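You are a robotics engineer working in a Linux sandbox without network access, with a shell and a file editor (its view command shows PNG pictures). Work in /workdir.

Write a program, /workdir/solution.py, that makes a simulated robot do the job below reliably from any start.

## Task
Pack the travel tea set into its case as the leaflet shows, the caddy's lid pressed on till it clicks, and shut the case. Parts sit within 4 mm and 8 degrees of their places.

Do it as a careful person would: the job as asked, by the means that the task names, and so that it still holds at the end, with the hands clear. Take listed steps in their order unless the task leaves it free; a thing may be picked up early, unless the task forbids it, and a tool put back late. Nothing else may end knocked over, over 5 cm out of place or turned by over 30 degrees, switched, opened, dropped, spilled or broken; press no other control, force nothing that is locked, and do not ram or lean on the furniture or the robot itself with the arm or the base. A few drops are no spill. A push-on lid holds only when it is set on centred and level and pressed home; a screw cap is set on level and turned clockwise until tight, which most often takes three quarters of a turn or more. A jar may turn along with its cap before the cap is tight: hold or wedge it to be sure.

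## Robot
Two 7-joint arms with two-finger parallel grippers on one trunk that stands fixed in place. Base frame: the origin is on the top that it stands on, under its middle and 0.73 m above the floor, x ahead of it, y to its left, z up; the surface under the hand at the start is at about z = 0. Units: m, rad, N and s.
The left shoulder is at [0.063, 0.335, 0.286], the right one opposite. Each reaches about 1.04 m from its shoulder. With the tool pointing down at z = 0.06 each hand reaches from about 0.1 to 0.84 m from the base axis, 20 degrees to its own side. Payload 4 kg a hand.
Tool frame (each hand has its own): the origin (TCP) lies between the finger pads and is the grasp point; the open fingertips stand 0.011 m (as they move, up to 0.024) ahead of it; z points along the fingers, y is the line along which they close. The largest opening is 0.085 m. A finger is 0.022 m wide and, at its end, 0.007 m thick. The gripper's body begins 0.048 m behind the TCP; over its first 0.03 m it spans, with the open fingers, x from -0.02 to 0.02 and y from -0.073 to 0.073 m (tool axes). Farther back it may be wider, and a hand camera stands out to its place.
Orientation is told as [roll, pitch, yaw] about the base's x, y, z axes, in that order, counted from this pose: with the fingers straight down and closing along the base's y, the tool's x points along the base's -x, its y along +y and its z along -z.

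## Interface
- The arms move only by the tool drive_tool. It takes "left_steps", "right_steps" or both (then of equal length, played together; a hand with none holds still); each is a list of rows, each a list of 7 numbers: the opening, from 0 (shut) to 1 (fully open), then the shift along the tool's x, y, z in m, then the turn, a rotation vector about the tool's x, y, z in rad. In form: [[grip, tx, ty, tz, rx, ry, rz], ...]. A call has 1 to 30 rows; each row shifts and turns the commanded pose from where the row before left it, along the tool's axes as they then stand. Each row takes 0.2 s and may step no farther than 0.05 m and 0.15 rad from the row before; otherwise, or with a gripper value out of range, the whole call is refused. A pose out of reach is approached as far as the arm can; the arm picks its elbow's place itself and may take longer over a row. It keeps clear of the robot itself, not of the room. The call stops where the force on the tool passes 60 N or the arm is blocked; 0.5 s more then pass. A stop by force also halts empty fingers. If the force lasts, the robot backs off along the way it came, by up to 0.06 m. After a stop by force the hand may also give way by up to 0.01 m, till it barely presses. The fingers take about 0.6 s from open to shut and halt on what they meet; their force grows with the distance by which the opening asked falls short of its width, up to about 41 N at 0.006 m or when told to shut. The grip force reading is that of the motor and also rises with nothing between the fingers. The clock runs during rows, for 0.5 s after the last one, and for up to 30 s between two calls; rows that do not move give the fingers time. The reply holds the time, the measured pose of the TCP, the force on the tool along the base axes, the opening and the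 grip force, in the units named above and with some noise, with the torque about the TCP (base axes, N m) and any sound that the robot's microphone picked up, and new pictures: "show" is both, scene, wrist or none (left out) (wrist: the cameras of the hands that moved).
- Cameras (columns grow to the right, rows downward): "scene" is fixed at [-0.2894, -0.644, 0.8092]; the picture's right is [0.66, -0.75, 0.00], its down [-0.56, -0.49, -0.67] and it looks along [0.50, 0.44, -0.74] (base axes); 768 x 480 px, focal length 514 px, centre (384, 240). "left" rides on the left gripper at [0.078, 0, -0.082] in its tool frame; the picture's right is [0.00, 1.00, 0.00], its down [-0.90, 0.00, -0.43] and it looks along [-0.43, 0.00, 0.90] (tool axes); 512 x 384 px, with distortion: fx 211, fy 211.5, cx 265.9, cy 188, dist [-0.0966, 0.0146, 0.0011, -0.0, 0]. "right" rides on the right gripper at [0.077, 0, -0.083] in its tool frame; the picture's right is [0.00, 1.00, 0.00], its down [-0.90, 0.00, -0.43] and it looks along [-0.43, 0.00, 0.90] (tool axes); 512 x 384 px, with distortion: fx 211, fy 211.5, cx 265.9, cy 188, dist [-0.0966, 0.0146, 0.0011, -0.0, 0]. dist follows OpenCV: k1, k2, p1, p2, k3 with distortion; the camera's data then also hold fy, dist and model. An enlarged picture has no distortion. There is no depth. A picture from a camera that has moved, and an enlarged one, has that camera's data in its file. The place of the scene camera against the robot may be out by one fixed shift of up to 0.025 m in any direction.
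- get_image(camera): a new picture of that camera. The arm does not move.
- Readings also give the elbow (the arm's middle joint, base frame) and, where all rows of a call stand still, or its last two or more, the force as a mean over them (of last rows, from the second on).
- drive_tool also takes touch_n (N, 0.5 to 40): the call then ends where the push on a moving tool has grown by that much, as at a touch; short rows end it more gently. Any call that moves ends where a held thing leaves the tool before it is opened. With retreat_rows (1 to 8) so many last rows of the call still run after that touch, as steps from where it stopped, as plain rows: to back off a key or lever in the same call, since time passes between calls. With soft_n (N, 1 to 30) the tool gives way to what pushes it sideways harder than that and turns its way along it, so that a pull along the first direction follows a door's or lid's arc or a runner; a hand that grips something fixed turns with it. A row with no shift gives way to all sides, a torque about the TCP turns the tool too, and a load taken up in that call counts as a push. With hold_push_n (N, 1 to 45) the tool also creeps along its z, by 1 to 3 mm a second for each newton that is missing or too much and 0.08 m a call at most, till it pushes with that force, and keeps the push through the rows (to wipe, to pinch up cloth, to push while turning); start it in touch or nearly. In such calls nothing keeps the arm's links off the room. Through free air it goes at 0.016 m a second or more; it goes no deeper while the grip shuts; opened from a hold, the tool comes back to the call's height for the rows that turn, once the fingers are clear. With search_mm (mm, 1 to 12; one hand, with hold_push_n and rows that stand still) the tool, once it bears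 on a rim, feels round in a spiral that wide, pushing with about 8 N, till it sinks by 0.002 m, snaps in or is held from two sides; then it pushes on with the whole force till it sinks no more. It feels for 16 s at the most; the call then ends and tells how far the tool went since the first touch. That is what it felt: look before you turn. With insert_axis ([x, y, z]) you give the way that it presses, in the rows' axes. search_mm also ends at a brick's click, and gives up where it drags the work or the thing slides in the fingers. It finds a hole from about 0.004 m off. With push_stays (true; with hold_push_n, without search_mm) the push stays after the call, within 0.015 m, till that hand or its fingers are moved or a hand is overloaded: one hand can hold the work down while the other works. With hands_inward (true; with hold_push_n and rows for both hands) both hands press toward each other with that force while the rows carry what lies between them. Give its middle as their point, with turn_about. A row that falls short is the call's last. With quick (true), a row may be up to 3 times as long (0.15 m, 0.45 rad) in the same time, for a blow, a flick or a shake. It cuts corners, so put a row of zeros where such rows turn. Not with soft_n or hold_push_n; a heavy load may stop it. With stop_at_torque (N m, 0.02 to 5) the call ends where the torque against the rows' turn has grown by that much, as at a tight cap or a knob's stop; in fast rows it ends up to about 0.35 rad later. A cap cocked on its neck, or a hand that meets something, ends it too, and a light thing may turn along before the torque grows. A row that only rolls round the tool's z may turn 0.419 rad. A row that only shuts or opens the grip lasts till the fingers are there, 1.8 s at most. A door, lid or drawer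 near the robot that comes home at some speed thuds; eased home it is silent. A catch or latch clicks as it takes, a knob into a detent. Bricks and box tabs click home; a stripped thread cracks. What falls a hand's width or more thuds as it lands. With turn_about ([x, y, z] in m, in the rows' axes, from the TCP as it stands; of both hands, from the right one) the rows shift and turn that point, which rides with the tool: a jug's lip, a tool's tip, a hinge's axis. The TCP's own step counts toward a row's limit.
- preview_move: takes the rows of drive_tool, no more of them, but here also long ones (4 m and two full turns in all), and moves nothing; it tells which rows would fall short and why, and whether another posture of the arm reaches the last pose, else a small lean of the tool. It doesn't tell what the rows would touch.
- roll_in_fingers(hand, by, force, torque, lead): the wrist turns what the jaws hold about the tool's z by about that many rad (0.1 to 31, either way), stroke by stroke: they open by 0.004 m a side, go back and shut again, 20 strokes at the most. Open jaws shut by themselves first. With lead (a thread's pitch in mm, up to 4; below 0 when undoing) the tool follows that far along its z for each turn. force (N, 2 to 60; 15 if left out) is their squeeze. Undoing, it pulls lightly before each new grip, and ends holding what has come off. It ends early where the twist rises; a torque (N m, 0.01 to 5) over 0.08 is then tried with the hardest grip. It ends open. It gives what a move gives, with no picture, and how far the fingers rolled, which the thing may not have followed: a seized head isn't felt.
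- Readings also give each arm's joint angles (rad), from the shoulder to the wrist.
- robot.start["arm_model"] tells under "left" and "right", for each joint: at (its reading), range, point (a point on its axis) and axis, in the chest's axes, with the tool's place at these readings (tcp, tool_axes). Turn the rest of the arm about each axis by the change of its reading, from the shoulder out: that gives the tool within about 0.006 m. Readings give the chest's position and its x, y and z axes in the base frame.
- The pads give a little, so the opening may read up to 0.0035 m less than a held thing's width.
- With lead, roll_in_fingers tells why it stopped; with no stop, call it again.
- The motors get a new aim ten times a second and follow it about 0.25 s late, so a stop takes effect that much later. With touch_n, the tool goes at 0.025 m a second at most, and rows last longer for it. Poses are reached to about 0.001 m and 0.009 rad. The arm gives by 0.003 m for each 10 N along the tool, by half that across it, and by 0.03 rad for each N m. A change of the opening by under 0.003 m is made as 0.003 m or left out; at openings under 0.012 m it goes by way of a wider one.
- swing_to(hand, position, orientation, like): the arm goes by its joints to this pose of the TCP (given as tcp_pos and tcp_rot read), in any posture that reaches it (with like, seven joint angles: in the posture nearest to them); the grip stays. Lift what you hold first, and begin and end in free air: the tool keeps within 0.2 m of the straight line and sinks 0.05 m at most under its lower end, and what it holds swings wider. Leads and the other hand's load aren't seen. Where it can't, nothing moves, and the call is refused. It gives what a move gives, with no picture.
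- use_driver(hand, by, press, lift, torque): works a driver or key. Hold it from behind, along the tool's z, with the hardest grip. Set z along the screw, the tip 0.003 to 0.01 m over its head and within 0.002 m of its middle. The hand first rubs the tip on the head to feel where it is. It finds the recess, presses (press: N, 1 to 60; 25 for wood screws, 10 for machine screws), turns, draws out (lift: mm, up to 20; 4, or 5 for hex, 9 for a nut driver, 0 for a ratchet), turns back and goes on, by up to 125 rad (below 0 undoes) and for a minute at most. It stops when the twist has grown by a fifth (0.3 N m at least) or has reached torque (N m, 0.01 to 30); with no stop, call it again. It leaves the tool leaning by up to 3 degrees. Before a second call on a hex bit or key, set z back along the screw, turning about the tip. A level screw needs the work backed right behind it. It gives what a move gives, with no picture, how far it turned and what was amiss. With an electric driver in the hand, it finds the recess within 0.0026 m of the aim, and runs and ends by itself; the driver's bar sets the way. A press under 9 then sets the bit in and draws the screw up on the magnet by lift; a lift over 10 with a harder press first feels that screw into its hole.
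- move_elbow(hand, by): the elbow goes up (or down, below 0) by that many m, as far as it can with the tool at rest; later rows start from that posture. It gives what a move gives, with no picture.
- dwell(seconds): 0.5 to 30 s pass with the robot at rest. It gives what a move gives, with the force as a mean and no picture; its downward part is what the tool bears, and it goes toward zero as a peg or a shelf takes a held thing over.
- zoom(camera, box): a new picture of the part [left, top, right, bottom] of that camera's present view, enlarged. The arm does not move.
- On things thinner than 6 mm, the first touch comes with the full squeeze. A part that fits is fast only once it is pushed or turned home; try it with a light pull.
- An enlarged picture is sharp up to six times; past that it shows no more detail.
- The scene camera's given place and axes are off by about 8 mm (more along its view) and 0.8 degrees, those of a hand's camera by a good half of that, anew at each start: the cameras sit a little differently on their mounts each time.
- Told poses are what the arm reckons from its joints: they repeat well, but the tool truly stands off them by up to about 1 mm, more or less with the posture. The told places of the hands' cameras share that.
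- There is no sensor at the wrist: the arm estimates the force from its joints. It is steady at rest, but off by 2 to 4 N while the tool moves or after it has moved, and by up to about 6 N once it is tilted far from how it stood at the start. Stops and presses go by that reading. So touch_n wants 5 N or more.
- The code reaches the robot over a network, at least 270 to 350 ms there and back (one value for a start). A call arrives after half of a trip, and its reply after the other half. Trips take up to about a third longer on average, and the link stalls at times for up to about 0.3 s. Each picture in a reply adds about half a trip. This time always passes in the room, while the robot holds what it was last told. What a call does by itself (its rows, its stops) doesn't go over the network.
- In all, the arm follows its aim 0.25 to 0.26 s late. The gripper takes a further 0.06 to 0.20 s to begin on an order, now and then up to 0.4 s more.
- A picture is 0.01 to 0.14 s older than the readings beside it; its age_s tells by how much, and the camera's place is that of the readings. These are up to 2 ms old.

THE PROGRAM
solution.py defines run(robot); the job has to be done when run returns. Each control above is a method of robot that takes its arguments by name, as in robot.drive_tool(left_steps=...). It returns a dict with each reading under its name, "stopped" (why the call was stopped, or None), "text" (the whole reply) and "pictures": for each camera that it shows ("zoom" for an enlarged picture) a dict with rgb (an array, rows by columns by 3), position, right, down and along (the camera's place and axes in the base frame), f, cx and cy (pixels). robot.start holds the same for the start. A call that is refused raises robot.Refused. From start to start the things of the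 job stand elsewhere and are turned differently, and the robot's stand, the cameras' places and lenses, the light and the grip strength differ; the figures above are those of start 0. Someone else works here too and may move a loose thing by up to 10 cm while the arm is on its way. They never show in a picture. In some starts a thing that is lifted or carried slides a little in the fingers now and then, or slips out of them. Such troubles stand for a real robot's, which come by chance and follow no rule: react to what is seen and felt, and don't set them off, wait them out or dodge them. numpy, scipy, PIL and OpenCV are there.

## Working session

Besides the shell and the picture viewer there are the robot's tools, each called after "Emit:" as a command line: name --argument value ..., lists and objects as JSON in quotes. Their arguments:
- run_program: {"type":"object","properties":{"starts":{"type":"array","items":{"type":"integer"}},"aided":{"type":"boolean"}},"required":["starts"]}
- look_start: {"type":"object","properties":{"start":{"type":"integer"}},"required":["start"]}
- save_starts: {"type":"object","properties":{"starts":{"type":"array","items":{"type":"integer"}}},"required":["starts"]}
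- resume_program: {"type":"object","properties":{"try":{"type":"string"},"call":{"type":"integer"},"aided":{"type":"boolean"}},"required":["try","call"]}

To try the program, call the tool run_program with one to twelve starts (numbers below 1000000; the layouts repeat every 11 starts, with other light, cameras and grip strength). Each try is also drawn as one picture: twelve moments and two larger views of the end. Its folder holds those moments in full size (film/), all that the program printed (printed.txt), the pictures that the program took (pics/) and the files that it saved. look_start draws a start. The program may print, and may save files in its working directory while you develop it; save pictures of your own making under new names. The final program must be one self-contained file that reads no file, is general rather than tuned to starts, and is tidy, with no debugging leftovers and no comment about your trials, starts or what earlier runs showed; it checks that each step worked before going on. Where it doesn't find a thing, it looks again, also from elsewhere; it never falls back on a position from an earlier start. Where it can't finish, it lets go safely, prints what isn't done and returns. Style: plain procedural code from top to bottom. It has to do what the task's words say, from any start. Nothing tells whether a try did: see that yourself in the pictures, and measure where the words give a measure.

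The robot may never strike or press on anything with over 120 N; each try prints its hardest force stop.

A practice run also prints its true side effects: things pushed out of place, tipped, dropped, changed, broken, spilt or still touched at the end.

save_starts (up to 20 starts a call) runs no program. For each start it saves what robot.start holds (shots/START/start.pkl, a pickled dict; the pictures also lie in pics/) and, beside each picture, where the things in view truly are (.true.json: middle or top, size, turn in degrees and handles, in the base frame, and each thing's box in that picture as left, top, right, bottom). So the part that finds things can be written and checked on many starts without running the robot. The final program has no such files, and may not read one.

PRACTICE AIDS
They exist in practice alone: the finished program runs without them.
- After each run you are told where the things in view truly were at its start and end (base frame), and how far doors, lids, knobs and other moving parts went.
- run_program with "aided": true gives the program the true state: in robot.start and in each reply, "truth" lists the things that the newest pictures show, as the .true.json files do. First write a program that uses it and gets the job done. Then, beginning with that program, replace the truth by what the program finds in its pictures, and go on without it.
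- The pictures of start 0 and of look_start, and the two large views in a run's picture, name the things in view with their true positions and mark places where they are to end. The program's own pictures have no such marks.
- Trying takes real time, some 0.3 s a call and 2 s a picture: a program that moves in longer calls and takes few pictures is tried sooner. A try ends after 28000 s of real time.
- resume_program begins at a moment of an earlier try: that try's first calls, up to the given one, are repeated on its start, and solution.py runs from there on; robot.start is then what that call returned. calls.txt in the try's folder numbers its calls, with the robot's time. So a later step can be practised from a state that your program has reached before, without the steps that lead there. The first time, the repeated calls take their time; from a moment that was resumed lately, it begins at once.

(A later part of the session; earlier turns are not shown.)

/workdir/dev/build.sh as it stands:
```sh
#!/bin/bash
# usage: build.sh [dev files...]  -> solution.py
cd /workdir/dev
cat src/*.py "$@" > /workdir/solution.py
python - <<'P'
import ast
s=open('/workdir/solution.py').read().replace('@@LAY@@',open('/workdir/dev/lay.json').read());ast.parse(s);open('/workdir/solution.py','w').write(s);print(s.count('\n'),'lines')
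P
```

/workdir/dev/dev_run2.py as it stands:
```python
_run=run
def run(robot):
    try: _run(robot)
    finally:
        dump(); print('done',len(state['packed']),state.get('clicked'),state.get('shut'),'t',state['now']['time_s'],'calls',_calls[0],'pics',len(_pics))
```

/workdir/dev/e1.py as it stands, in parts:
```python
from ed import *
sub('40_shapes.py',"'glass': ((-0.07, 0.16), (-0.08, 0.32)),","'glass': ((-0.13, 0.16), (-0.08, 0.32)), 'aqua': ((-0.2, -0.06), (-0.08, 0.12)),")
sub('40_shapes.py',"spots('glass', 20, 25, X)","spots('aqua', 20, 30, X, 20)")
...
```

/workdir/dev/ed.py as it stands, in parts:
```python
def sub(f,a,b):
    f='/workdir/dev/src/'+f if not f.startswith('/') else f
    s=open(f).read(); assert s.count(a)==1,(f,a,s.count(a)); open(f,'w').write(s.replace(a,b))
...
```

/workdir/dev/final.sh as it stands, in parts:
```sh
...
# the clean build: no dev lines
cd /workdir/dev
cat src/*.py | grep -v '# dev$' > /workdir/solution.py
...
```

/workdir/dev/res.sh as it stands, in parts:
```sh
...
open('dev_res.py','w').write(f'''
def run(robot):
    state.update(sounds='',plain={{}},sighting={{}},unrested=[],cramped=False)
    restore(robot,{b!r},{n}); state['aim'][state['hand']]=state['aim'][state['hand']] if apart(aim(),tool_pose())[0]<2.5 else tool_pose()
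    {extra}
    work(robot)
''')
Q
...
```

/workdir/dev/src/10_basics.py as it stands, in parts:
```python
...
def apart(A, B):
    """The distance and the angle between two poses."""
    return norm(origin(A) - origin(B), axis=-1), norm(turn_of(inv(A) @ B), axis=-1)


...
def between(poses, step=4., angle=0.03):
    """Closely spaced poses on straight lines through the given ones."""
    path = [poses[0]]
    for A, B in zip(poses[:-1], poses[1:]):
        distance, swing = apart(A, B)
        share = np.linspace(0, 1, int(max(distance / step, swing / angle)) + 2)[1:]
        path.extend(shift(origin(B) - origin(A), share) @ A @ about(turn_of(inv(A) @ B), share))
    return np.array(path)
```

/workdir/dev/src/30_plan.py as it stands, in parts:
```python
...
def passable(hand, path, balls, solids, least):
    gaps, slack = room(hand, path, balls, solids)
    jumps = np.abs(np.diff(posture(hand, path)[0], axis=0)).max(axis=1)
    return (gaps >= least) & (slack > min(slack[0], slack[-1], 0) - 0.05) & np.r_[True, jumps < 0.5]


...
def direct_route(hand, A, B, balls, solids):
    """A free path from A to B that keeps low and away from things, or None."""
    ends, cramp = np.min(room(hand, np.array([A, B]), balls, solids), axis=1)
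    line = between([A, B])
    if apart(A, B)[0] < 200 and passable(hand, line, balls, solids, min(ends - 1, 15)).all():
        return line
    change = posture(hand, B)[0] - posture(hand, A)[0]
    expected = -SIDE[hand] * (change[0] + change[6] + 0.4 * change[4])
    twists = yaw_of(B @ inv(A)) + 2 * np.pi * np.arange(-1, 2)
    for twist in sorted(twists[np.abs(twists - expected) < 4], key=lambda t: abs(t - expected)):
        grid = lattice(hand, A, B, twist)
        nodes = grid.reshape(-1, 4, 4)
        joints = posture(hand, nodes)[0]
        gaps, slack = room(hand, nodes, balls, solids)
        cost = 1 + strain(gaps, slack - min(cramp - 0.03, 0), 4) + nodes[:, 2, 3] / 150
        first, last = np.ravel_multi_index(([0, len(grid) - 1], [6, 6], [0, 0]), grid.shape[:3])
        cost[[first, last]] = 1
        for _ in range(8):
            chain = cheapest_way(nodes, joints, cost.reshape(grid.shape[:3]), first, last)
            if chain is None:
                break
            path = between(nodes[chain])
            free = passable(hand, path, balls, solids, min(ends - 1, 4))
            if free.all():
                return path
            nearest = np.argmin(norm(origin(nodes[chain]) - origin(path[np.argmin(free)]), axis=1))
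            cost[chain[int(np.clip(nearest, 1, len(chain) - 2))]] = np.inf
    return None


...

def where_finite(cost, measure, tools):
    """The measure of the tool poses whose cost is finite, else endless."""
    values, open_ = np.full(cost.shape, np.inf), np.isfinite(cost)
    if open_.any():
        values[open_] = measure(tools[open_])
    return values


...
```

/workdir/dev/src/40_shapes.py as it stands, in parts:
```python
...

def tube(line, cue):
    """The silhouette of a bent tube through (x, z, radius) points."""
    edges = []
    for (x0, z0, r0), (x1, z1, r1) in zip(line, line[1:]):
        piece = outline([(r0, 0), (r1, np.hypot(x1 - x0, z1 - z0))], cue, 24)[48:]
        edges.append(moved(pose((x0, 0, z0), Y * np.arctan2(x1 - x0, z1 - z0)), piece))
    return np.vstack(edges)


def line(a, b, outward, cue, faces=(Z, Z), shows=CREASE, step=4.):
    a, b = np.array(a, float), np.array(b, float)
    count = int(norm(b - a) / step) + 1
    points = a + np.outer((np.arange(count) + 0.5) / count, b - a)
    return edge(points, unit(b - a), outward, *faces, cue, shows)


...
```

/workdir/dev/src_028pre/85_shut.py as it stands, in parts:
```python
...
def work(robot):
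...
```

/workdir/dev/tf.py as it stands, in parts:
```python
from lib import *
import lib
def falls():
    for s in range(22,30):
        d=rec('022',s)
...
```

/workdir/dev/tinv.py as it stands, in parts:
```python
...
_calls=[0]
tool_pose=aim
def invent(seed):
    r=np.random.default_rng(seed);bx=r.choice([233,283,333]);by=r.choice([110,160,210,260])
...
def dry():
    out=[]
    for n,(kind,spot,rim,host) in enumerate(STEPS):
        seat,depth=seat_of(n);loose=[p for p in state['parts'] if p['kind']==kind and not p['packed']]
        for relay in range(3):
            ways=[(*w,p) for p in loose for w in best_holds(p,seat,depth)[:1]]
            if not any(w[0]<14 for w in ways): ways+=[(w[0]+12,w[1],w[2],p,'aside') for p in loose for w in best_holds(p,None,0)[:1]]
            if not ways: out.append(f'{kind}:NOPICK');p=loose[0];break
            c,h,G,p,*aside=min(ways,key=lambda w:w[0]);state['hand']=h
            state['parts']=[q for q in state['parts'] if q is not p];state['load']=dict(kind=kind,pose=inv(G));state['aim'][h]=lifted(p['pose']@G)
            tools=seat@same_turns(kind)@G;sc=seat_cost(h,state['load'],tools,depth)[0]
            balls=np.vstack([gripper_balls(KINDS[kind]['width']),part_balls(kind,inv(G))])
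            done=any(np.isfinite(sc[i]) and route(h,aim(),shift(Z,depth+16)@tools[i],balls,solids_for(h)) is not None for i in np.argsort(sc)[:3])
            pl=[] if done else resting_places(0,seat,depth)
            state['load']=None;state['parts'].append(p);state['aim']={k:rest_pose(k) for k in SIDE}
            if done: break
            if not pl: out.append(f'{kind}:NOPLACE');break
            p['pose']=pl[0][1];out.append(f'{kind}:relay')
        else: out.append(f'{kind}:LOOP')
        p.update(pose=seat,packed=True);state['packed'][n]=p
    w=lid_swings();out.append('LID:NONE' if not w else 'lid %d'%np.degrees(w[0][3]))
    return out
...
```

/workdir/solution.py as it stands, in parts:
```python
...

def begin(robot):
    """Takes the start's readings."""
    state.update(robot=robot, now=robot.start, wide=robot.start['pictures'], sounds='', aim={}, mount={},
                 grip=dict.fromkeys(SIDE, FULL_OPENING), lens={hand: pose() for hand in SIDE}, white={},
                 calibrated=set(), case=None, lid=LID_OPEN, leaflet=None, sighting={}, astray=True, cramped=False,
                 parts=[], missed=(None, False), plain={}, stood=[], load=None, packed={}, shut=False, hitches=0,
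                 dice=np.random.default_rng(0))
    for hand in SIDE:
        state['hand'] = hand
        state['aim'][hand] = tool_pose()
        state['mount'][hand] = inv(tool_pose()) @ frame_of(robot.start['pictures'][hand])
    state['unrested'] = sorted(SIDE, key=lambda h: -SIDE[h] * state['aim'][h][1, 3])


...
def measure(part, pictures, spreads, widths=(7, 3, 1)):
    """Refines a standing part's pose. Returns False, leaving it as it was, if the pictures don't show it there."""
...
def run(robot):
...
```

```bash
cd /workdir/dev; cat > /tmp/e.py <<'E'
import sys,re; sys.path.insert(0,'/workdir/dev')
from ed import *
f='/workdir/dev/src/40_shapes.py';s=open(f).read();s=re.sub(r'\bspots\(','dabs(',s);open(f,'w').write(s)
sub('10_basics.py',"distance, swing = apart(A, B)","distance, turn = apart(A, B)")
sub('10_basics.py',"swing / angle","turn / angle")
sub('30_plan.py',"""    line = between([A, B])
    if apart(A, B)[0] < 200 and passable(hand, line, balls, solids, min(ends - 1, 15)).all():
        return line""","""    straight = between([A, B])
    if apart(A, B)[0] < 200 and passable(hand, straight, balls, solids, min(ends - 1, 15)).all():
        return straight""")
sub('30_plan.py',"""def where_finite(cost, measure, tools):
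    \"\"\"The measure of the tool poses whose cost is finite, else endless.\"\"\"""","""def where_finite(cost, rate, tools):
    \"\"\"The rating of the tool poses whose cost is finite, else endless.\"\"\"""")
sub('30_plan.py',"values[open_] = measure(tools[open_])","values[open_] = rate(tools[open_])")
sub('40_shapes.py',"def tube(line, cue):","def tube(spine, cue):")
sub('40_shapes.py',"zip(line, line[1:])","zip(spine, spine[1:])")
sub('/workdir/dev/res.sh',"def run(robot):","def begin(robot):")
sub('/workdir/dev/res.sh',"    work(robot)\n","")
sub('/workdir/dev/tinv.py',"tool_pose=aim\n","import lib\nlib.tool_pose=aim\n")
sub('/workdir/dev/tinv.py',"'lid %d'%np.degrees(w[0][3])","'lid %d'%(22-len(w[0][2]))")
E
python /tmp/e.py; ./final.sh; cp /workdir/solution.py /workdir/dev/final_028.py
```

```text
2132 lines
unused top set()
```

Emit:
run_program --starts '[100,101,102,103,104,105,106,107,108,109,110]'

```text
start 100: the program ran to its end; ended at 2040 s after 766 calls; force stops 0; side effects: none; picture: runs/028_start100/film.png
truly, at the start (base frame, m): travel tea case middle [0.236, -0.112, 0.015], turned 177.0 degrees; little clay pot middle [0.378, 0.175, 0.032], turned -54.0 degrees; infuser basket middle [0.388, 0.349, 0.024], turned 136.0 degrees; clay pot lid middle [0.285, 0.128, 0.012], turned -72.0 degrees; glass tea pitcher middle [0.363, -0.29, 0.039], turned -90.0 degrees; small tea caddy middle [0.181, -0.351, 0.036], turned 154.0 degrees; small clay cup middle [0.219, 0.354, 0.024], turned -155.0 degrees; small clay cup middle [0.177, 0.114, 0.016], turned -15.0 degrees; bamboo tea scoop middle [0.231, -0.442, 0.016], turned -9.0 degrees; caddy lid middle [0.364, -0.419, 0.016], turned -89.0 degrees; tea set leaflet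 middle [0.557, 0.262, 0.133], turned -87.0 degrees; travel tea case lid middle [0.23, -0.248, 0.093], turned to 108.0 degrees (shut 0.0, open 108.0); first tea set board middle [0.283, 0.26, 0.004], turned -90.0 degrees; second tea set board middle [0.283, -0.35, 0.004], turned -90.0 degrees
truly, at the end (base frame, m): travel tea case middle [0.236, -0.112, 0.015], turned 177.0 degrees; little clay pot middle [0.305, -0.141, 0.032], turned 178.0 degrees; infuser basket middle [0.306, -0.14, 0.041], turned 88.0 degrees; clay pot lid middle [0.305, -0.141, 0.062], turned -61.0 degrees; glass tea pitcher middle [0.21, -0.139, 0.039], turned 177.0 degrees; small tea caddy middle [0.14, -0.136, 0.036], turned -167.0 degrees; small clay cup middle [0.252, -0.071, 0.024], turned -38.0 degrees; small clay cup middle [0.328, -0.074, 0.024], turned -46.0 degrees; small clay cup middle [0.252, -0.071, 0.034], turned 1.0 degrees; small clay cup middle [0.327, -0.075, 0.034], turned 42.0 degrees; bamboo tea scoop middle [0.231, -0.442, 0.016], turned -10.0 degrees; caddy lid middle [0.14, -0.136, 0.06], turned -16.0 degrees
truly, parts that move: travel tea case lid turns from 0 (shut) to 108 (open) degrees: 108 at the start, 108 to 108 on the way, 108 at the end
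Hitch: a part slipped out of the fingers
Hitch: the cup does not seem to sit in its place
Hitch: there is no way to take the cup
Hitch: not found: cup
Hitch: not found: cup
Hitch: not found: cup
Hitch: not found: cup
Hitch: not found: cup
Hitch: not found: cup
Hitch: not found: cup
Hitch: not found: cup
Hitch: not found: cup
Hitch: not found: cup
Not done: pack the cup, pack the scoop, shut the case

start 101: the program ran to its end; ended at 854 s after 435 calls; force stops 0; side effects: none; picture: runs/028_start101/film.png
truly, at the start (base frame, m): travel tea case middle [0.309, -0.123, 0.015], turned -163.0 degrees; little clay pot middle [0.381, 0.195, 0.032], turned -18.0 degrees; infuser basket middle [0.407, 0.301, 0.024], turned -147.0 degrees; clay pot lid middle [0.276, 0.191, 0.02], turned -59.0 degrees; glass tea pitcher middle [0.413, -0.34, 0.039], turned -90.0 degrees; small tea caddy middle [0.4, -0.418, 0.036], turned 175.0 degrees; small clay cup middle [0.291, 0.305, 0.024], turned -124.0 degrees; small clay cup middle [0.233, 0.087, 0.02], turned -19.0 degrees; small clay cup middle [0.245, -0.33, 0.024], turned -90.0 degrees; small clay cup middle [0.334, -0.306, 0.024], turned 15.0 degrees; bamboo tea scoop middle [0.201, -0.425, 0.013], turned -110.0 degrees; caddy lid middle [0.327, -0.492, 0.016], turned 51.0 degrees; travel tea case lid middle [0.349, -0.253, 0.093], turned to 108.0 degrees (shut 0.0, open 108.0); tea set leaflet middle [0.613, 0.278, 0.133], turned -87.0 degrees; second tea set board middle [0.333, -0.4, 0.004], turned -90.0 degrees; first tea set board middle [0.337, 0.211, 0.004], turned -88.0 degrees
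truly, at the end (base frame, m): travel tea case middle [0.31, -0.124, 0.015], turned -163.0 degrees; little clay pot middle [0.386, -0.129, 0.032], turned -163.0 degrees; infuser basket middle [0.386, -0.128, 0.041], turned -177.0 degrees; clay pot lid middle [0.386, -0.129, 0.062], turned -27.0 degrees; small clay cup middle [0.384, -0.058, 0.024], turned -155.0 degrees; small clay cup middle [0.312, -0.079, 0.024], turned -33.0 degrees
truly, parts that move: travel tea case lid turns from 0 (shut) to 108 (open) degrees: 108 at the start, -0 to 108 on the way, -0 at the end
Hitch: the pitcher could not be gripped
The tea set is packed and the case is shut.

start 102: the program ran to its end; ended at 764 s after 411 calls; force stops 0; side effects: none; picture: runs/028_start102/film.png
truly, at the start (base frame, m): travel tea case middle [0.263, -0.236, 0.015], turned -88.0 degrees; little clay pot middle [0.169, 0.093, 0.032], turned -175.0 degrees; infuser basket middle [0.363, 0.227, 0.02], turned -169.0 degrees; clay pot lid middle [0.281, -0.037, 0.012], turned 166.0 degrees; glass tea pitcher middle [0.195, -0.41, 0.039], turned 88.0 degrees; small tea caddy middle [0.394, -0.531, 0.036], turned -101.0 degrees; small clay cup middle [0.257, 0.213, 0.024], turned 152.0 degrees; small clay cup middle [0.375, -0.037, 0.016], turned -157.0 degrees; small clay cup middle [0.195, -0.489, 0.024], turned 138.0 degrees; small clay cup middle [0.28, -0.469, 0.024], turned -56.0 degrees; bamboo tea scoop middle [0.287, -0.614, 0.014], turned 96.0 degrees; caddy lid middle [0.155, -0.578, 0.014], turned 126.0 degrees; tea set leaflet middle [0.551, 0.041, 0.133], turned -87.0 degrees; travel tea case lid middle [0.398, -0.232, 0.093], turned to 108.0 degrees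 (shut 0.0, open 108.0); second tea set board middle [0.283, -0.5, 0.004], turned -90.0 degrees; first tea set board middle [0.283, 0.11, 0.004], turned -90.0 degrees
truly, at the end (base frame, m): travel tea case middle [0.261, -0.236, 0.015], turned -88.0 degrees; little clay pot middle [0.285, -0.164, 0.032], turned -88.0 degrees; infuser basket middle [0.284, -0.163, 0.041], turned 152.0 degrees; clay pot lid middle [0.284, -0.163, 0.062], turned -177.0 degrees; glass tea pitcher middle [0.29, -0.261, 0.039], turned -90.0 degrees; small tea caddy middle [0.293, -0.328, 0.036], turned -80.0 degrees; small clay cup middle [0.216, -0.147, 0.024], turned 109.0 degrees; small clay cup middle [0.218, -0.223, 0.024], turned 161.0 degrees; small clay cup middle [0.217, -0.223, 0.034], turned -144.0 degrees; small clay cup middle [0.216, -0.148, 0.034], turned 8.0 degrees; second tea set board middle [0.283, -0.5, 0.004], turned -90.0 degrees
truly, parts that move: travel tea case lid turns from 0 (shut) to 108 (open) degrees: 108 at the start, -0 to 108 on the way, -0 at the end
The tea set is packed and the case is shut.

start 103: the program ran to its end; ended at 814 s after 435 calls; force stops 0; side effects: none; picture: runs/028_start103/film.png
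truly, at the start (base frame, m): travel tea case middle [0.291, -0.235, 0.015], turned -87.0 degrees; little clay pot middle [0.423, 0.125, 0.032], turned -104.0 degrees; infuser basket middle [0.46, 0.217, 0.024], turned -3.0 degrees; clay pot lid middle [0.248, 0.014, 0.02], turned -148.0 degrees; glass tea pitcher middle [0.428, -0.417, 0.039], turned 162.0 degrees; small tea caddy middle [0.397, -0.619, 0.033], turned 103.0 degrees; small clay cup middle [0.341, -0.036, 0.016], turned -83.0 degrees; small clay cup middle [0.245, -0.43, 0.024], turned -90.0 degrees; small clay cup middle [0.314, -0.449, 0.024], turned 176.0 degrees; bamboo tea scoop middle [0.214, -0.596, 0.016], turned -71.0 degrees; caddy lid middle [0.289, -0.574, 0.016], turned 92.0 degrees; second tea set board middle [0.333, -0.5, 0.004], turned -90.0 degrees; tea set leaflet middle [0.605, 0.176, 0.133], turned -87.0 degrees; travel tea case lid middle [0.426, -0.228, 0.093], turned to 108.0 degrees (shut 0.0, open 108.0); first tea set board middle [0.352, 0.114, 0.004], turned -88.0 degrees
truly, at the end (base frame, m): travel tea case middle [0.287, -0.234, 0.015], turned -87.0 degrees; little clay pot middle [0.309, -0.163, 0.032], turned -87.0 degrees; infuser basket middle [0.309, -0.162, 0.041], turned -57.0 degrees; small clay cup middle [0.244, -0.222, 0.024], turned -79.0 degrees; second tea set board middle [0.333, -0.5, 0.004], turned -90.0 degrees
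truly, parts that move: travel tea case lid turns from 0 (shut) to 108 (open) degrees: 108 at the start, -0 to 108 on the way, -0 at the end
The tea set is packed and the case is shut.

start 104: the program ran to its end; ended at 1024 s after 498 calls; force stops 0; side effects: none; picture: runs/028_start104/film.png
truly, at the start (base frame, m): travel tea case middle [0.253, -0.17, 0.015], turned -179.0 degrees; little clay pot middle [0.214, 0.024, 0.032], turned -71.0 degrees; infuser basket middle [0.332, 0.197, 0.024], turned 136.0 degrees; clay pot lid middle [0.316, -0.037, 0.012], turned -36.0 degrees; glass tea pitcher middle [0.313, -0.44, 0.039], turned -90.0 degrees; small tea caddy middle [0.365, -0.53, 0.033], turned 167.0 degrees; small clay cup middle [0.158, 0.157, 0.024], turned 93.0 degrees; small clay cup middle [0.111, -0.017, 0.016], turned 124.0 degrees; small clay cup middle [0.145, -0.43, 0.024], turned -90.0 degrees; small clay cup middle [0.228, -0.43, 0.024], turned -90.0 degrees; bamboo tea scoop middle [0.213, -0.518, 0.016], turned 15.0 degrees; caddy lid middle [0.286, -0.604, 0.016], turned 34.0 degrees; tea set leaflet middle [0.491, 0.097, 0.133], turned -92.0 degrees; travel tea case lid middle [0.256, -0.305, 0.093], turned to 108.0 degrees (shut 0.0, open 108.0); first tea set board middle [0.233, 0.11, 0.004], turned -90.0 degrees; second tea set board middle [0.233, -0.5, 0.004], turned -90.0 degrees
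truly, at the end (base frame, m): travel tea case middle [0.254, -0.17, 0.015], turned -178.0 degrees; little clay pot middle [0.326, -0.195, 0.032], turned -178.0 degrees; infuser basket middle [0.327, -0.195, 0.041], turned 81.0 degrees; clay pot lid middle [0.327, -0.195, 0.062], turned -64.0 degrees; small clay cup middle [0.343, -0.125, 0.024], turned 52.0 degrees; second tea set board middle [0.227, -0.487, 0.004], turned -86.0 degrees
truly, parts that move: travel tea case lid turns from 0 (shut) to 108 (open) degrees: 108 at the start, -0 to 108 on the way, -0 at the end
Hitch: a part slipped out of the fingers
Hitch: a part slipped out of the fingers
Hitch: a part slipped out of the fingers
Hitch: the caddy could not be gripped
Hitch: the caddy could not be gripped
The tea set is packed and the case is shut.

start 105: the program ran to its end; ended at 838 s after 435 calls; force stops 0; side effects: none; picture: runs/028_start105/film.png
truly, at the start (base frame, m): travel tea case middle [0.277, -0.19, 0.015], turned 172.0 degrees; little clay pot middle [0.271, 0.181, 0.032], turned 91.0 degrees; infuser basket middle [0.415, 0.262, 0.02], turned 175.0 degrees; clay pot lid middle [0.281, 0.011, 0.012], turned 114.0 degrees; glass tea pitcher middle [0.363, -0.39, 0.039], turned -90.0 degrees; small tea caddy middle [0.281, -0.465, 0.036], turned 94.0 degrees; small clay cup middle [0.333, 0.277, 0.021], turned -85.0 degrees; small clay cup middle [0.198, 0.086, 0.024], turned 4.0 degrees; small clay cup middle [0.278, -0.38, 0.024], turned -90.0 degrees; bamboo tea scoop middle [0.174, -0.46, 0.016], turned -163.0 degrees; caddy lid middle [0.278, -0.536, 0.016], turned 59.0 degrees; tea set leaflet middle [0.545, 0.182, 0.133], turned -90.0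 degrees; travel tea case lid middle [0.259, -0.324, 0.093], turned to 108.0 degrees (shut 0.0, open 108.0); second tea set board middle [0.283, -0.45, 0.004], turned -90.0 degrees; first tea set board middle [0.283, 0.16, 0.004], turned -90.0 degrees
truly, at the end (base frame, m): travel tea case middle [0.277, -0.189, 0.015], turned 172.0 degrees; little clay pot middle [0.344, -0.225, 0.032], turned 172.0 degrees; infuser basket middle [0.345, -0.225, 0.041], turned 103.0 degrees; clay pot lid middle [0.344, -0.225, 0.062], turned 46.0 degrees; small clay cup middle [0.297, -0.15, 0.024], turned 118.0 degrees; second tea set board middle [0.283, -0.451, 0.004], turned -90.0 degrees
truly, parts that move: travel tea case lid turns from 0 (shut) to 108 (open) degrees: 108 at the start, -0 to 108 on the way, -0 at the end
Hitch: there is no way to take the scoop
Hitch: the arm fell short of its aim
The tea set is packed and the case is shut.

start 106: the program ran to its end; ended at 847 s after 446 calls; force stops 0; side effects: none; picture: runs/028_start106/film.png
truly, at the start (base frame, m): travel tea case middle [0.32, -0.122, 0.015], turned -168.0 degrees; little clay pot middle [0.409, 0.14, 0.032], turned 90.0 degrees; infuser basket middle [0.449, 0.31, 0.024], turned -171.0 degrees; clay pot lid middle [0.328, 0.22, 0.02], turned -90.0 degrees; glass tea pitcher middle [0.418, -0.358, 0.039], turned -23.0 degrees; small tea caddy middle [0.343, -0.422, 0.036], turned 79.0 degrees; small clay cup middle [0.372, 0.324, 0.021], turned 28.0 degrees; small clay cup middle [0.235, 0.199, 0.024], turned -164.0 degrees; small clay cup middle [0.245, -0.33, 0.024], turned -90.0 degrees; small clay cup middle [0.33, -0.349, 0.024], turned -100.0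 degrees; bamboo tea scoop middle [0.271, -0.496, 0.016], turned 88.0 degrees; caddy lid middle [0.34, -0.503, 0.016], turned 66.0 degrees; travel tea case lid middle [0.349, -0.255, 0.093], turned to 108.0 degrees (shut 0.0, open 108.0); tea set leaflet middle [0.616, 0.193, 0.133], turned -87.0 degrees; first tea set board middle [0.333, 0.21, 0.004], turned -90.0 degrees; second tea set board middle [0.333, -0.4, 0.004], turned -90.0 degrees
truly, at the end (base frame, m): travel tea case middle [0.32, -0.123, 0.015], turned -168.0 degrees; little clay pot middle [0.395, -0.134, 0.032], turned -167.0 degrees; infuser basket middle [0.396, -0.135, 0.041], turned 155.0 degrees; clay pot lid middle [0.396, -0.135, 0.062], turned -166.0 degrees; small clay cup middle [0.4, -0.064, 0.034], turned -121.0 degrees; small clay cup middle [0.4, -0.064, 0.024], turned 166.0 degrees
truly, parts that move: travel tea case lid turns from 0 (shut) to 108 (open) degrees: 108 at the start, -0 to 108 on the way, -0 at the end
The tea set is packed and the case is shut.

start 107: the program ran to its end; ended at 851 s after 441 calls; force stops 0; side effects: none; picture: runs/028_start107/film.png
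truly, at the start (base frame, m): travel tea case middle [0.471, -0.329, 0.015], turned 110.0 degrees; little clay pot middle [0.308, -0.028, 0.024], turned 161.0 degrees; infuser basket middle [0.244, 0.2, 0.024], turned -90.0 degrees; clay pot lid middle [0.148, 0.124, 0.02], turned -16.0 degrees; glass tea pitcher middle [0.324, -0.519, 0.039], turned -146.0 degrees; small tea caddy middle [0.318, -0.737, 0.028], turned 84.0 degrees; small clay cup middle [0.113, 0.224, 0.016], turned 129.0 degrees; small clay cup middle [0.182, 0.004, 0.024], turned -21.0 degrees; small clay cup middle [0.26, -0.5, 0.024], turned -178.0 degrees; bamboo tea scoop middle [0.116, -0.678, 0.008], turned 148.0 degrees; travel tea case lid middle [0.343, -0.376, 0.093], turned to 108.0 degrees (shut 0.0, open 108.0); tea set leaflet middle [0.5, 0.171, 0.133], turned -89.0 degrees; first tea set board middle [0.234, 0.108, 0.004], turned -82.0 degrees; second tea set board middle [0.245, -0.569, 0.004], turned -96.0 degrees
truly, at the end (base frame, m): travel tea case middle [0.473, -0.328, 0.015], turned 110.0 degrees; little clay pot middle [0.474, -0.404, 0.032], turned 110.0 degrees; infuser basket middle [0.474, -0.404, 0.041], turned -129.0 degrees; clay pot lid middle [0.474, -0.404, 0.062], turned -144.0 degrees; small clay cup middle [0.544, -0.399, 0.024], turned -107.0 degrees; small clay cup middle [0.544, -0.399, 0.034], turned 136.0 degrees; second tea set board middle [0.246, -0.569, 0.004], turned -96.0 degrees
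truly, parts that move: travel tea case lid turns from 0 (shut) to 108 (open) degrees: 108 at the start, -0 to 108 on the way, -0 at the end
The tea set is packed and the case is shut.

start 108: the program ran to its end; ended at 764 s after 415 calls; force stops 0; side effects: none; picture: runs/028_start108/film.png
truly, at the start (base frame, m): travel tea case middle [0.282, -0.137, 0.015], turned -92.0 degrees; little clay pot middle [0.409, 0.235, 0.032], turned 174.0 degrees; infuser basket middle [0.461, 0.329, 0.021], turned -70.0 degrees; clay pot lid middle [0.217, 0.067, 0.012], turned -53.0 degrees; glass tea pitcher middle [0.422, -0.341, 0.039], turned -86.0 degrees; small tea caddy middle [0.433, -0.491, 0.036], turned 169.0 degrees; small clay cup middle [0.271, 0.328, 0.021], turned -76.0 degrees; small clay cup middle [0.249, 0.225, 0.024], turned 141.0 degrees; small clay cup middle [0.254, -0.343, 0.024], turned -86.0 degrees; small clay cup middle [0.349, -0.357, 0.024], turned 146.0 degrees; bamboo tea scoop middle [0.266, -0.49, 0.016], turned -93.0 degrees; caddy lid middle [0.354, -0.468, 0.016], turned -64.0 degrees; travel tea case lid middle [0.418, -0.142, 0.093], turned to 108.0 degrees (shut 0.0, open 108.0); tea set leaflet middle [0.625, 0.256, 0.133], turned -92.0 degrees; first tea set board middle [0.337, 0.214, 0.004], turned -89.0 degrees; second tea set board middle [0.346, -0.407, 0.004], turned -86.0 degrees
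truly, at the end (base frame, m): travel tea case middle [0.282, -0.136, 0.015], turned -92.0 degrees; little clay pot middle [0.31, -0.066, 0.032], turned -92.0 degrees; infuser basket middle [0.311, -0.064, 0.041], turned -92.0 degrees; clay pot lid middle [0.311, -0.064, 0.062], turned -84.0 degrees; small clay cup middle [0.241, -0.121, 0.034], turned -91.0 degrees; small clay cup middle [0.244, -0.044, 0.024], turned 123.0 degrees
truly, parts that move: travel tea case lid turns from 0 (shut) to 108 (open) degrees: 108 at the start, -0 to 108 on the way, -0 at the end
The tea set is packed and the case is shut.

start 109: the program ran to its end; ended at 754 s after 401 calls; force stops 0; side effects: none; picture: runs/028_start109/film.png
truly, at the start (base frame, m): travel tea case middle [0.282, -0.237, 0.015], turned -82.0 degrees; little clay pot middle [0.277, -0.032, 0.024], turned 96.0 degrees; infuser basket middle [0.436, 0.156, 0.024], turned -134.0 degrees; clay pot lid middle [0.416, 0.004, 0.02], turned 124.0 degrees; glass tea pitcher middle [0.413, -0.44, 0.039], turned -90.0 degrees; small tea caddy middle [0.31, -0.595, 0.036], turned -123.0 degrees; small clay cup middle [0.267, 0.145, 0.024], turned -16.0 degrees; small clay cup middle [0.241, 0.068, 0.024], turned 96.0 degrees; small clay cup middle [0.232, -0.466, 0.024], turned 173.0 degrees; small clay cup middle [0.328, -0.43, 0.024], turned -90.0 degrees; bamboo tea scoop middle [0.205, -0.583, 0.014], turned 53.0 degrees; caddy lid middle [0.431, -0.573, 0.016], turned 172.0 degrees; travel tea case lid middle [0.416, -0.219, 0.093], turned to 108.0 degrees (shut 0.0, open 108.0); first tea set board middle [0.341, 0.107, 0.004], turned -92.0 degrees; tea set leaflet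 middle [0.61, 0.13, 0.133], turned -90.0 degrees; second tea set board middle [0.333, -0.5, 0.004], turned -90.0 degrees
truly, at the end (base frame, m): travel tea case middle [0.28, -0.239, 0.015], turned -82.0 degrees; little clay pot middle [0.296, -0.164, 0.032], turned -82.0 degrees; infuser basket middle [0.295, -0.163, 0.041], turned -170.0 degrees; clay pot lid middle [0.296, -0.163, 0.062], turned 102.0 degrees; glass tea pitcher middle [0.311, -0.26, 0.039], turned -82.0 degrees; small clay cup middle [0.225, -0.155, 0.024], turned -22.0 degrees; small clay cup middle [0.236, -0.23, 0.024], turned 57.0 degrees; small clay cup middle [0.225, -0.156, 0.034], turned -23.0 degrees; caddy lid middle [0.321, -0.328, 0.06], turned -121.0 degrees; second tea set board middle [0.333, -0.5, 0.004], turned -90.0 degrees
truly, parts that move: travel tea case lid turns from 0 (shut) to 108 (open) degrees: 108 at the start, -0 to 108 on the way, -0 at the end
The tea set is packed and the case is shut.

start 110: the program ran to its end; ended at 1408 s after 755 calls; force stops 0; side effects: none; picture: runs/028_start110/film.png
truly, at the start (base frame, m): travel tea case middle [0.215, -0.223, 0.015], turned -89.0 degrees; little clay pot middle [0.243, -0.021, 0.026], turned -72.0 degrees; infuser basket middle [0.236, 0.199, 0.024], turned 61.0 degrees; clay pot lid middle [0.224, 0.098, 0.02], turned 51.0 degrees; glass tea pitcher middle [0.317, -0.427, 0.039], turned -33.0 degrees; small tea caddy middle [0.351, -0.539, 0.036], turned 72.0 degrees; small clay cup middle [0.126, 0.178, 0.024], turned 92.0 degrees; small clay cup middle [0.136, 0.087, 0.024], turned 168.0 degrees; small clay cup middle [0.157, -0.458, 0.024], turned -19.0 degrees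; small clay cup middle [0.228, -0.43, 0.024], turned -90.0 degrees; bamboo tea scoop middle [0.104, -0.551, 0.013], turned 69.0 degrees; caddy lid middle [0.231, -0.585, 0.016], turned -130.0 degrees; travel tea case lid middle [0.351, -0.222, 0.093], turned to 108.0 degrees (shut 0.0, open 108.0); tea set leaflet middle [0.487, 0.171, 0.133], turned -90.0 degrees; second tea set board middle [0.233, -0.5, 0.004], turned -90.0 degrees
truly, at the end (base frame, m): travel tea case middle [0.215, -0.223, 0.015], turned -89.0 degrees; little clay pot middle [0.24, -0.152, 0.032], turned -89.0 degrees; glass tea pitcher middle [0.244, -0.248, 0.039], turned -90.0 degrees; small tea caddy middle [0.243, -0.317, 0.036], turned 23.0 degrees; bamboo tea scoop middle [0.221, -0.429, 0.016], turned 75.0 degrees; caddy lid middle [0.243, -0.317, 0.06], turned -101.0 degrees; second tea set board middle [0.233, -0.5, 0.004], turned -90.0 degrees
truly, parts that move: travel tea case lid turns from 0 (shut) to 108 (open) degrees: 108 at the start, 108 to 108 on the way, 108 at the end
Hitch: the case is not where it was
Hitch: a part slipped out of the fingers
Hitch: the arm met something on its way
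Not done: pack the scoop, shut the case
```

View /workdir/runs/028_start100/film.png

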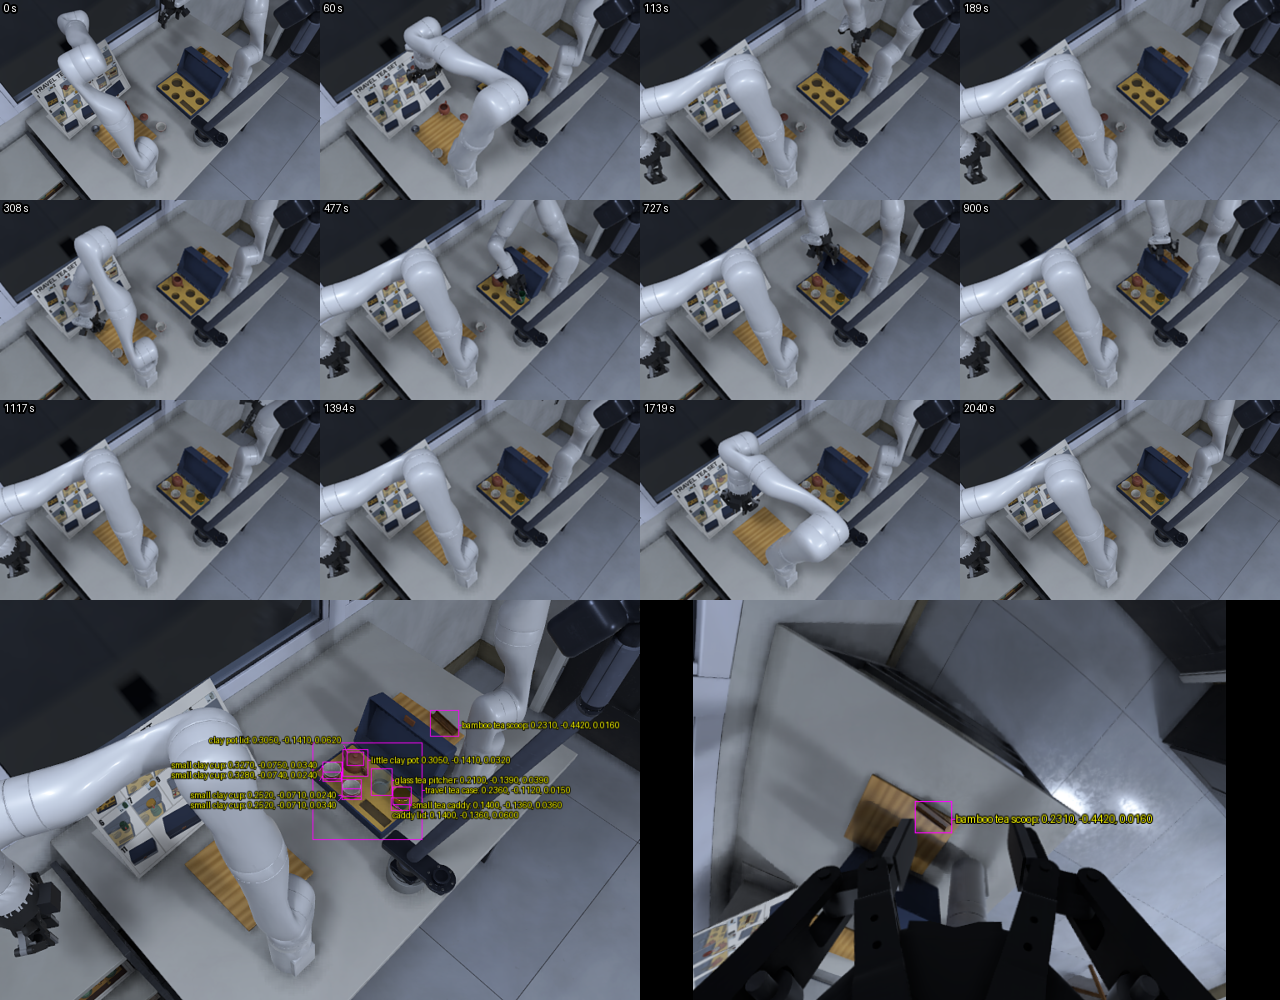

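View /workdir/runs/028_start110/film.png

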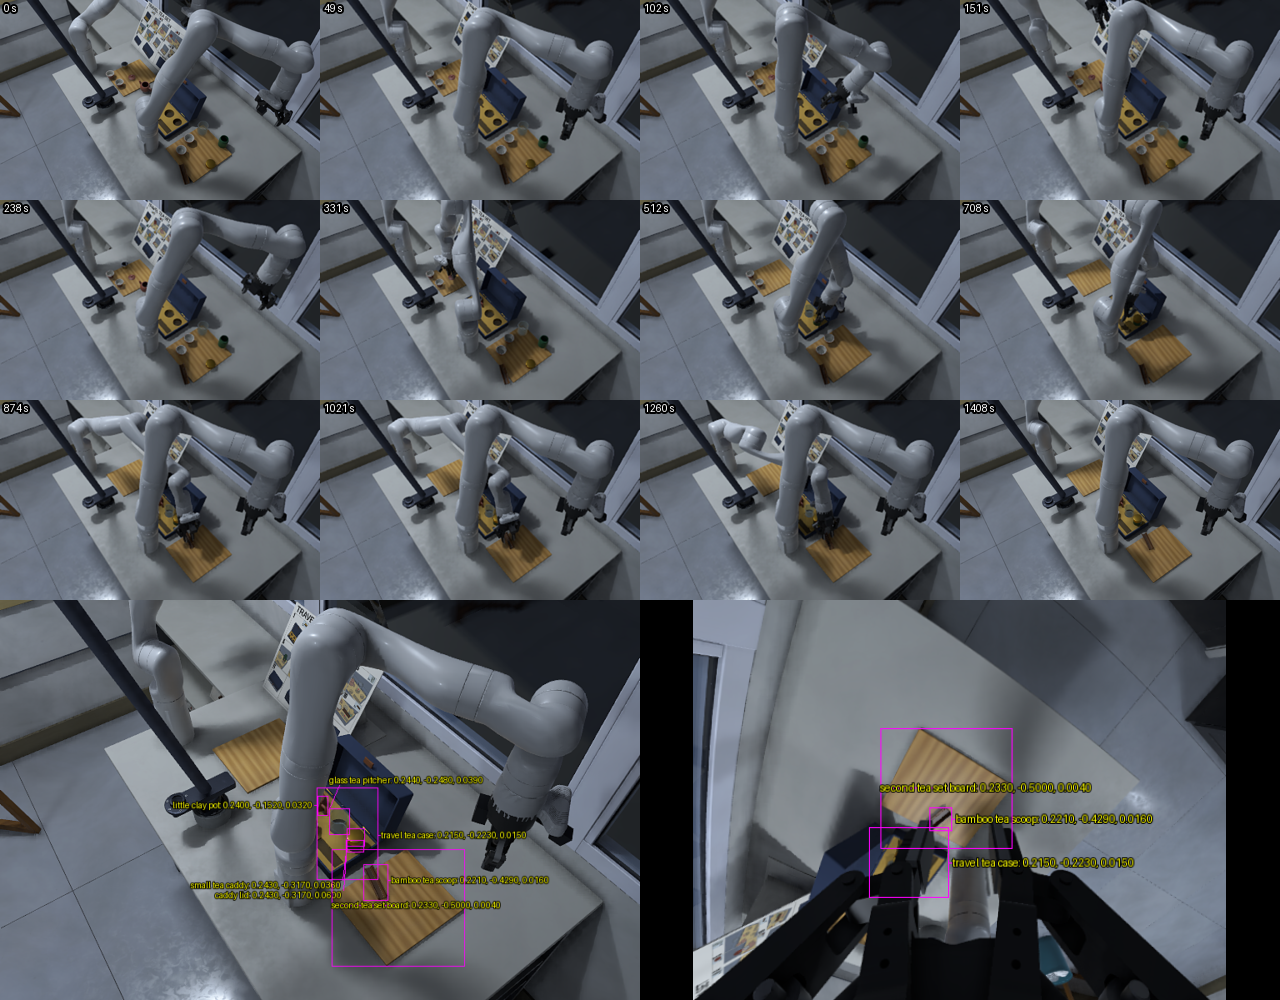

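```bash
cd /workdir/runs; ls 028_start100 | head; ls 028_start100/pics | wc -l; sed -n 1,12p 028_start110/calls.txt | cut -c1-200; cat 028_start110/printed.txt
```

```text
calls.txt
film
film.png
pics
printed.txt
solution.py
606
1 1.3 s drive_tool
2 2.9 s drive_tool
3 10.8 s swing_to
4 12.8 s drive_tool
5 15.9 s drive_tool
6 23.9 s swing_to
7 24.9 s drive_tool
8 27.5 s drive_tool
9 29.5 s drive_tool
10 30.6 s move_elbow
11 31.0 s zoom
12 42.7 s zoom
Hitch: the case is not where it was
Hitch: a part slipped out of the fingers
Hitch: the arm met something on its way
Not done: pack the scoop, shut the case
```

```bash
cd /workdir/dev; ./build.sh dev_log.py dev_run2.py
(OMP_NUM_THREADS=1 nohup python tinv.py 0 150 > /tmp/a.txt 2>&1 &)
```

```text
2208 lines
```

Emit:
run_program --starts '[100,110,104,101,105]' --aided true

```text
start 100: the program ran to its end; ended at 808 s after 428 calls; force stops 0; side effects: none; picture: runs/029_start100/film.png
truly, at the start (base frame, m): travel tea case middle [0.236, -0.112, 0.015], turned 177.0 degrees; little clay pot middle [0.378, 0.175, 0.032], turned -54.0 degrees; infuser basket middle [0.388, 0.349, 0.024], turned 136.0 degrees; clay pot lid middle [0.285, 0.128, 0.012], turned -72.0 degrees; glass tea pitcher middle [0.363, -0.29, 0.039], turned -90.0 degrees; small tea caddy middle [0.181, -0.351, 0.036], turned 154.0 degrees; small clay cup middle [0.219, 0.354, 0.024], turned -155.0 degrees; small clay cup middle [0.177, 0.114, 0.016], turned -15.0 degrees; bamboo tea scoop middle [0.231, -0.442, 0.016], turned -9.0 degrees; caddy lid middle [0.364, -0.419, 0.016], turned -89.0 degrees; tea set leaflet middle [0.557, 0.262, 0.133], turned -87.0 degrees; travel tea case lid middle [0.23,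 -0.248, 0.093], turned to 108.0 degrees (shut 0.0, open 108.0); first tea set board middle [0.283, 0.26, 0.004], turned -90.0 degrees; second tea set board middle [0.283, -0.35, 0.004], turned -90.0 degrees
truly, at the end (base frame, m): travel tea case middle [0.236, -0.112, 0.015], turned 178.0 degrees; little clay pot middle [0.306, -0.14, 0.032], turned 177.0 degrees; infuser basket middle [0.307, -0.14, 0.041], turned 44.0 degrees; clay pot lid middle [0.307, -0.141, 0.062], turned -73.0 degrees
truly, parts that move: travel tea case lid turns from 0 (shut) to 108 (open) degrees: 108 at the start, -0 to 108 on the way, -0 at the end
HITCH #142 the pot lid could not be gripped
The tea set is packed and the case is shut.
done 11 None True t 808.0 calls 428 pics 111

start 110: the program ran to its end; ended at 1014 s after 556 calls; force stops 0; side effects: none; picture: runs/029_start110/film.png
truly, at the start (base frame, m): travel tea case middle [0.215, -0.223, 0.015], turned -89.0 degrees; little clay pot middle [0.243, -0.021, 0.026], turned -72.0 degrees; infuser basket middle [0.236, 0.199, 0.024], turned 61.0 degrees; clay pot lid middle [0.224, 0.098, 0.02], turned 51.0 degrees; glass tea pitcher middle [0.317, -0.427, 0.039], turned -33.0 degrees; small tea caddy middle [0.351, -0.539, 0.036], turned 72.0 degrees; small clay cup middle [0.126, 0.178, 0.024], turned 92.0 degrees; small clay cup middle [0.136, 0.087, 0.024], turned 168.0 degrees; small clay cup middle [0.157, -0.458, 0.024], turned -19.0 degrees; small clay cup middle [0.228, -0.43, 0.024], turned -90.0 degrees; bamboo tea scoop middle [0.104, -0.551, 0.013], turned 69.0 degrees; caddy lid middle [0.231, -0.585, 0.016], turned -130.0 degrees; travel tea case lid middle [0.351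, -0.222, 0.093], turned to 108.0 degrees (shut 0.0, open 108.0); tea set leaflet middle [0.487, 0.171, 0.133], turned -90.0 degrees; second tea set board middle [0.233, -0.5, 0.004], turned -90.0 degrees
truly, at the end (base frame, m): travel tea case middle [0.214, -0.224, 0.015], turned -90.0 degrees; second tea set board middle [0.233, -0.5, 0.004], turned -90.0 degrees
truly, parts that move: travel tea case lid turns from 0 (shut) to 108 (open) degrees: 108 at the start, -0 to 108 on the way, -0 at the end
HITCH #197 a part slipped out of the fingers
The tea set is packed and the case is shut.
done 11 None True t 1014.2 calls 556 pics 136

start 104: the program ran to its end; ended at 803 s after 412 calls; force stops 0; side effects: none; picture: runs/029_start104/film.png
truly, at the start (base frame, m): travel tea case middle [0.253, -0.17, 0.015], turned -179.0 degrees; little clay pot middle [0.214, 0.024, 0.032], turned -71.0 degrees; infuser basket middle [0.332, 0.197, 0.024], turned 136.0 degrees; clay pot lid middle [0.316, -0.037, 0.012], turned -36.0 degrees; glass tea pitcher middle [0.313, -0.44, 0.039], turned -90.0 degrees; small tea caddy middle [0.365, -0.53, 0.033], turned 167.0 degrees; small clay cup middle [0.158, 0.157, 0.024], turned 93.0 degrees; small clay cup middle [0.111, -0.017, 0.016], turned 124.0 degrees; small clay cup middle [0.145, -0.43, 0.024], turned -90.0 degrees; small clay cup middle [0.228, -0.43, 0.024], turned -90.0 degrees; bamboo tea scoop middle [0.213, -0.518, 0.016], turned 15.0 degrees; caddy lid middle [0.286, -0.604, 0.016], turned 34.0 degrees; tea set leaflet middle [0.491, 0.097, 0.133], turned -92.0 degrees; travel tea case lid middle [0.256, -0.305, 0.093], turned to 108.0 degrees (shut 0.0, open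 108.0); first tea set board middle [0.233, 0.11, 0.004], turned -90.0 degrees; second tea set board middle [0.233, -0.5, 0.004], turned -90.0 degrees
truly, at the end (base frame, m): travel tea case middle [0.253, -0.17, 0.015], turned -179.0 degrees; little clay pot middle [0.325, -0.194, 0.032], turned -178.0 degrees; infuser basket middle [0.325, -0.195, 0.041], turned 153.0 degrees; clay pot lid middle [0.326, -0.195, 0.062], turned -93.0 degrees; small clay cup middle [0.342, -0.126, 0.024], turned 50.0 degrees; second tea set board middle [0.233, -0.5, 0.004], turned -90.0 degrees
truly, parts that move: travel tea case lid turns from 0 (shut) to 108 (open) degrees: 108 at the start, -0 to 108 on the way, -0 at the end
HITCH #137 the pot lid could not be gripped
The tea set is packed and the case is shut.
done 11 None True t 803.2 calls 412 pics 108

start 101: the program ran to its end; ended at 808 s after 418 calls; force stops 0; side effects: none; picture: runs/029_start101/film.png
truly, at the start (base frame, m): travel tea case middle [0.309, -0.123, 0.015], turned -163.0 degrees; little clay pot middle [0.381, 0.195, 0.032], turned -18.0 degrees; infuser basket middle [0.407, 0.301, 0.024], turned -147.0 degrees; clay pot lid middle [0.276, 0.191, 0.02], turned -59.0 degrees; glass tea pitcher middle [0.413, -0.34, 0.039], turned -90.0 degrees; small tea caddy middle [0.4, -0.418, 0.036], turned 175.0 degrees; small clay cup middle [0.291, 0.305, 0.024], turned -124.0 degrees; small clay cup middle [0.233, 0.087, 0.02], turned -19.0 degrees; small clay cup middle [0.245, -0.33, 0.024], turned -90.0 degrees; small clay cup middle [0.334, -0.306, 0.024], turned 15.0 degrees; bamboo tea scoop middle [0.201, -0.425, 0.013], turned -110.0 degrees; caddy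 lid middle [0.327, -0.492, 0.016], turned 51.0 degrees; travel tea case lid middle [0.349, -0.253, 0.093], turned to 108.0 degrees (shut 0.0, open 108.0); tea set leaflet middle [0.613, 0.278, 0.133], turned -87.0 degrees; second tea set board middle [0.333, -0.4, 0.004], turned -90.0 degrees; first tea set board middle [0.337, 0.211, 0.004], turned -88.0 degrees
truly, at the end (base frame, m): travel tea case middle [0.309, -0.126, 0.015], turned -163.0 degrees; little clay pot middle [0.385, -0.13, 0.032], turned -163.0 degrees; infuser basket middle [0.387, -0.129, 0.041], turned 170.0 degrees; clay pot lid middle [0.386, -0.13, 0.062], turned -27.0 degrees; small clay cup middle [0.384, -0.06, 0.024], turned -155.0 degrees; small clay cup middle [0.311, -0.082, 0.024], turned -35.0 degrees
truly, parts that move: travel tea case lid turns from 0 (shut) to 108 (open) degrees: 108 at the start, -0 to 108 on the way, -0 at the end
The tea set is packed and the case is shut.
done 11 None True t 807.6 calls 418 pics 106

start 105: the program ran to its end; ended at 769 s after 413 calls; force stops 0; side effects: none; picture: runs/029_start105/film.png
truly, at the start (base frame, m): travel tea case middle [0.277, -0.19, 0.015], turned 172.0 degrees; little clay pot middle [0.271, 0.181, 0.032], turned 91.0 degrees; infuser basket middle [0.415, 0.262, 0.02], turned 175.0 degrees; clay pot lid middle [0.281, 0.011, 0.012], turned 114.0 degrees; glass tea pitcher middle [0.363, -0.39, 0.039], turned -90.0 degrees; small tea caddy middle [0.281, -0.465, 0.036], turned 94.0 degrees; small clay cup middle [0.333, 0.277, 0.021], turned -85.0 degrees; small clay cup middle [0.198, 0.086, 0.024], turned 4.0 degrees; small clay cup middle [0.278, -0.38, 0.024], turned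 -90.0 degrees; bamboo tea scoop middle [0.174, -0.46, 0.016], turned -163.0 degrees; caddy lid middle [0.278, -0.536, 0.016], turned 59.0 degrees; tea set leaflet middle [0.545, 0.182, 0.133], turned -90.0 degrees; travel tea case lid middle [0.259, -0.324, 0.093], turned to 108.0 degrees (shut 0.0, open 108.0); second tea set board middle [0.283, -0.45, 0.004], turned -90.0 degrees; first tea set board middle [0.283, 0.16, 0.004], turned -90.0 degrees
truly, at the end (base frame, m): travel tea case middle [0.278, -0.19, 0.015], turned 172.0 degrees; little clay pot middle [0.344, -0.225, 0.032], turned 172.0 degrees; infuser basket middle [0.345, -0.226, 0.041], turned 104.0 degrees; clay pot lid middle [0.346, -0.226, 0.062], turned 61.0 degrees; small clay cup middle [0.297, -0.151, 0.024], turned 69.0 degrees; second tea set board middle [0.283, -0.45, 0.004], turned -90.0 degrees
truly, parts that move: travel tea case lid turns from 0 (shut) to 108 (open) degrees: 108 at the start, -0 to 108 on the way, -0 at the end
The tea set is packed and the case is shut.
done 11 None True t 768.9 calls 413 pics 106
```

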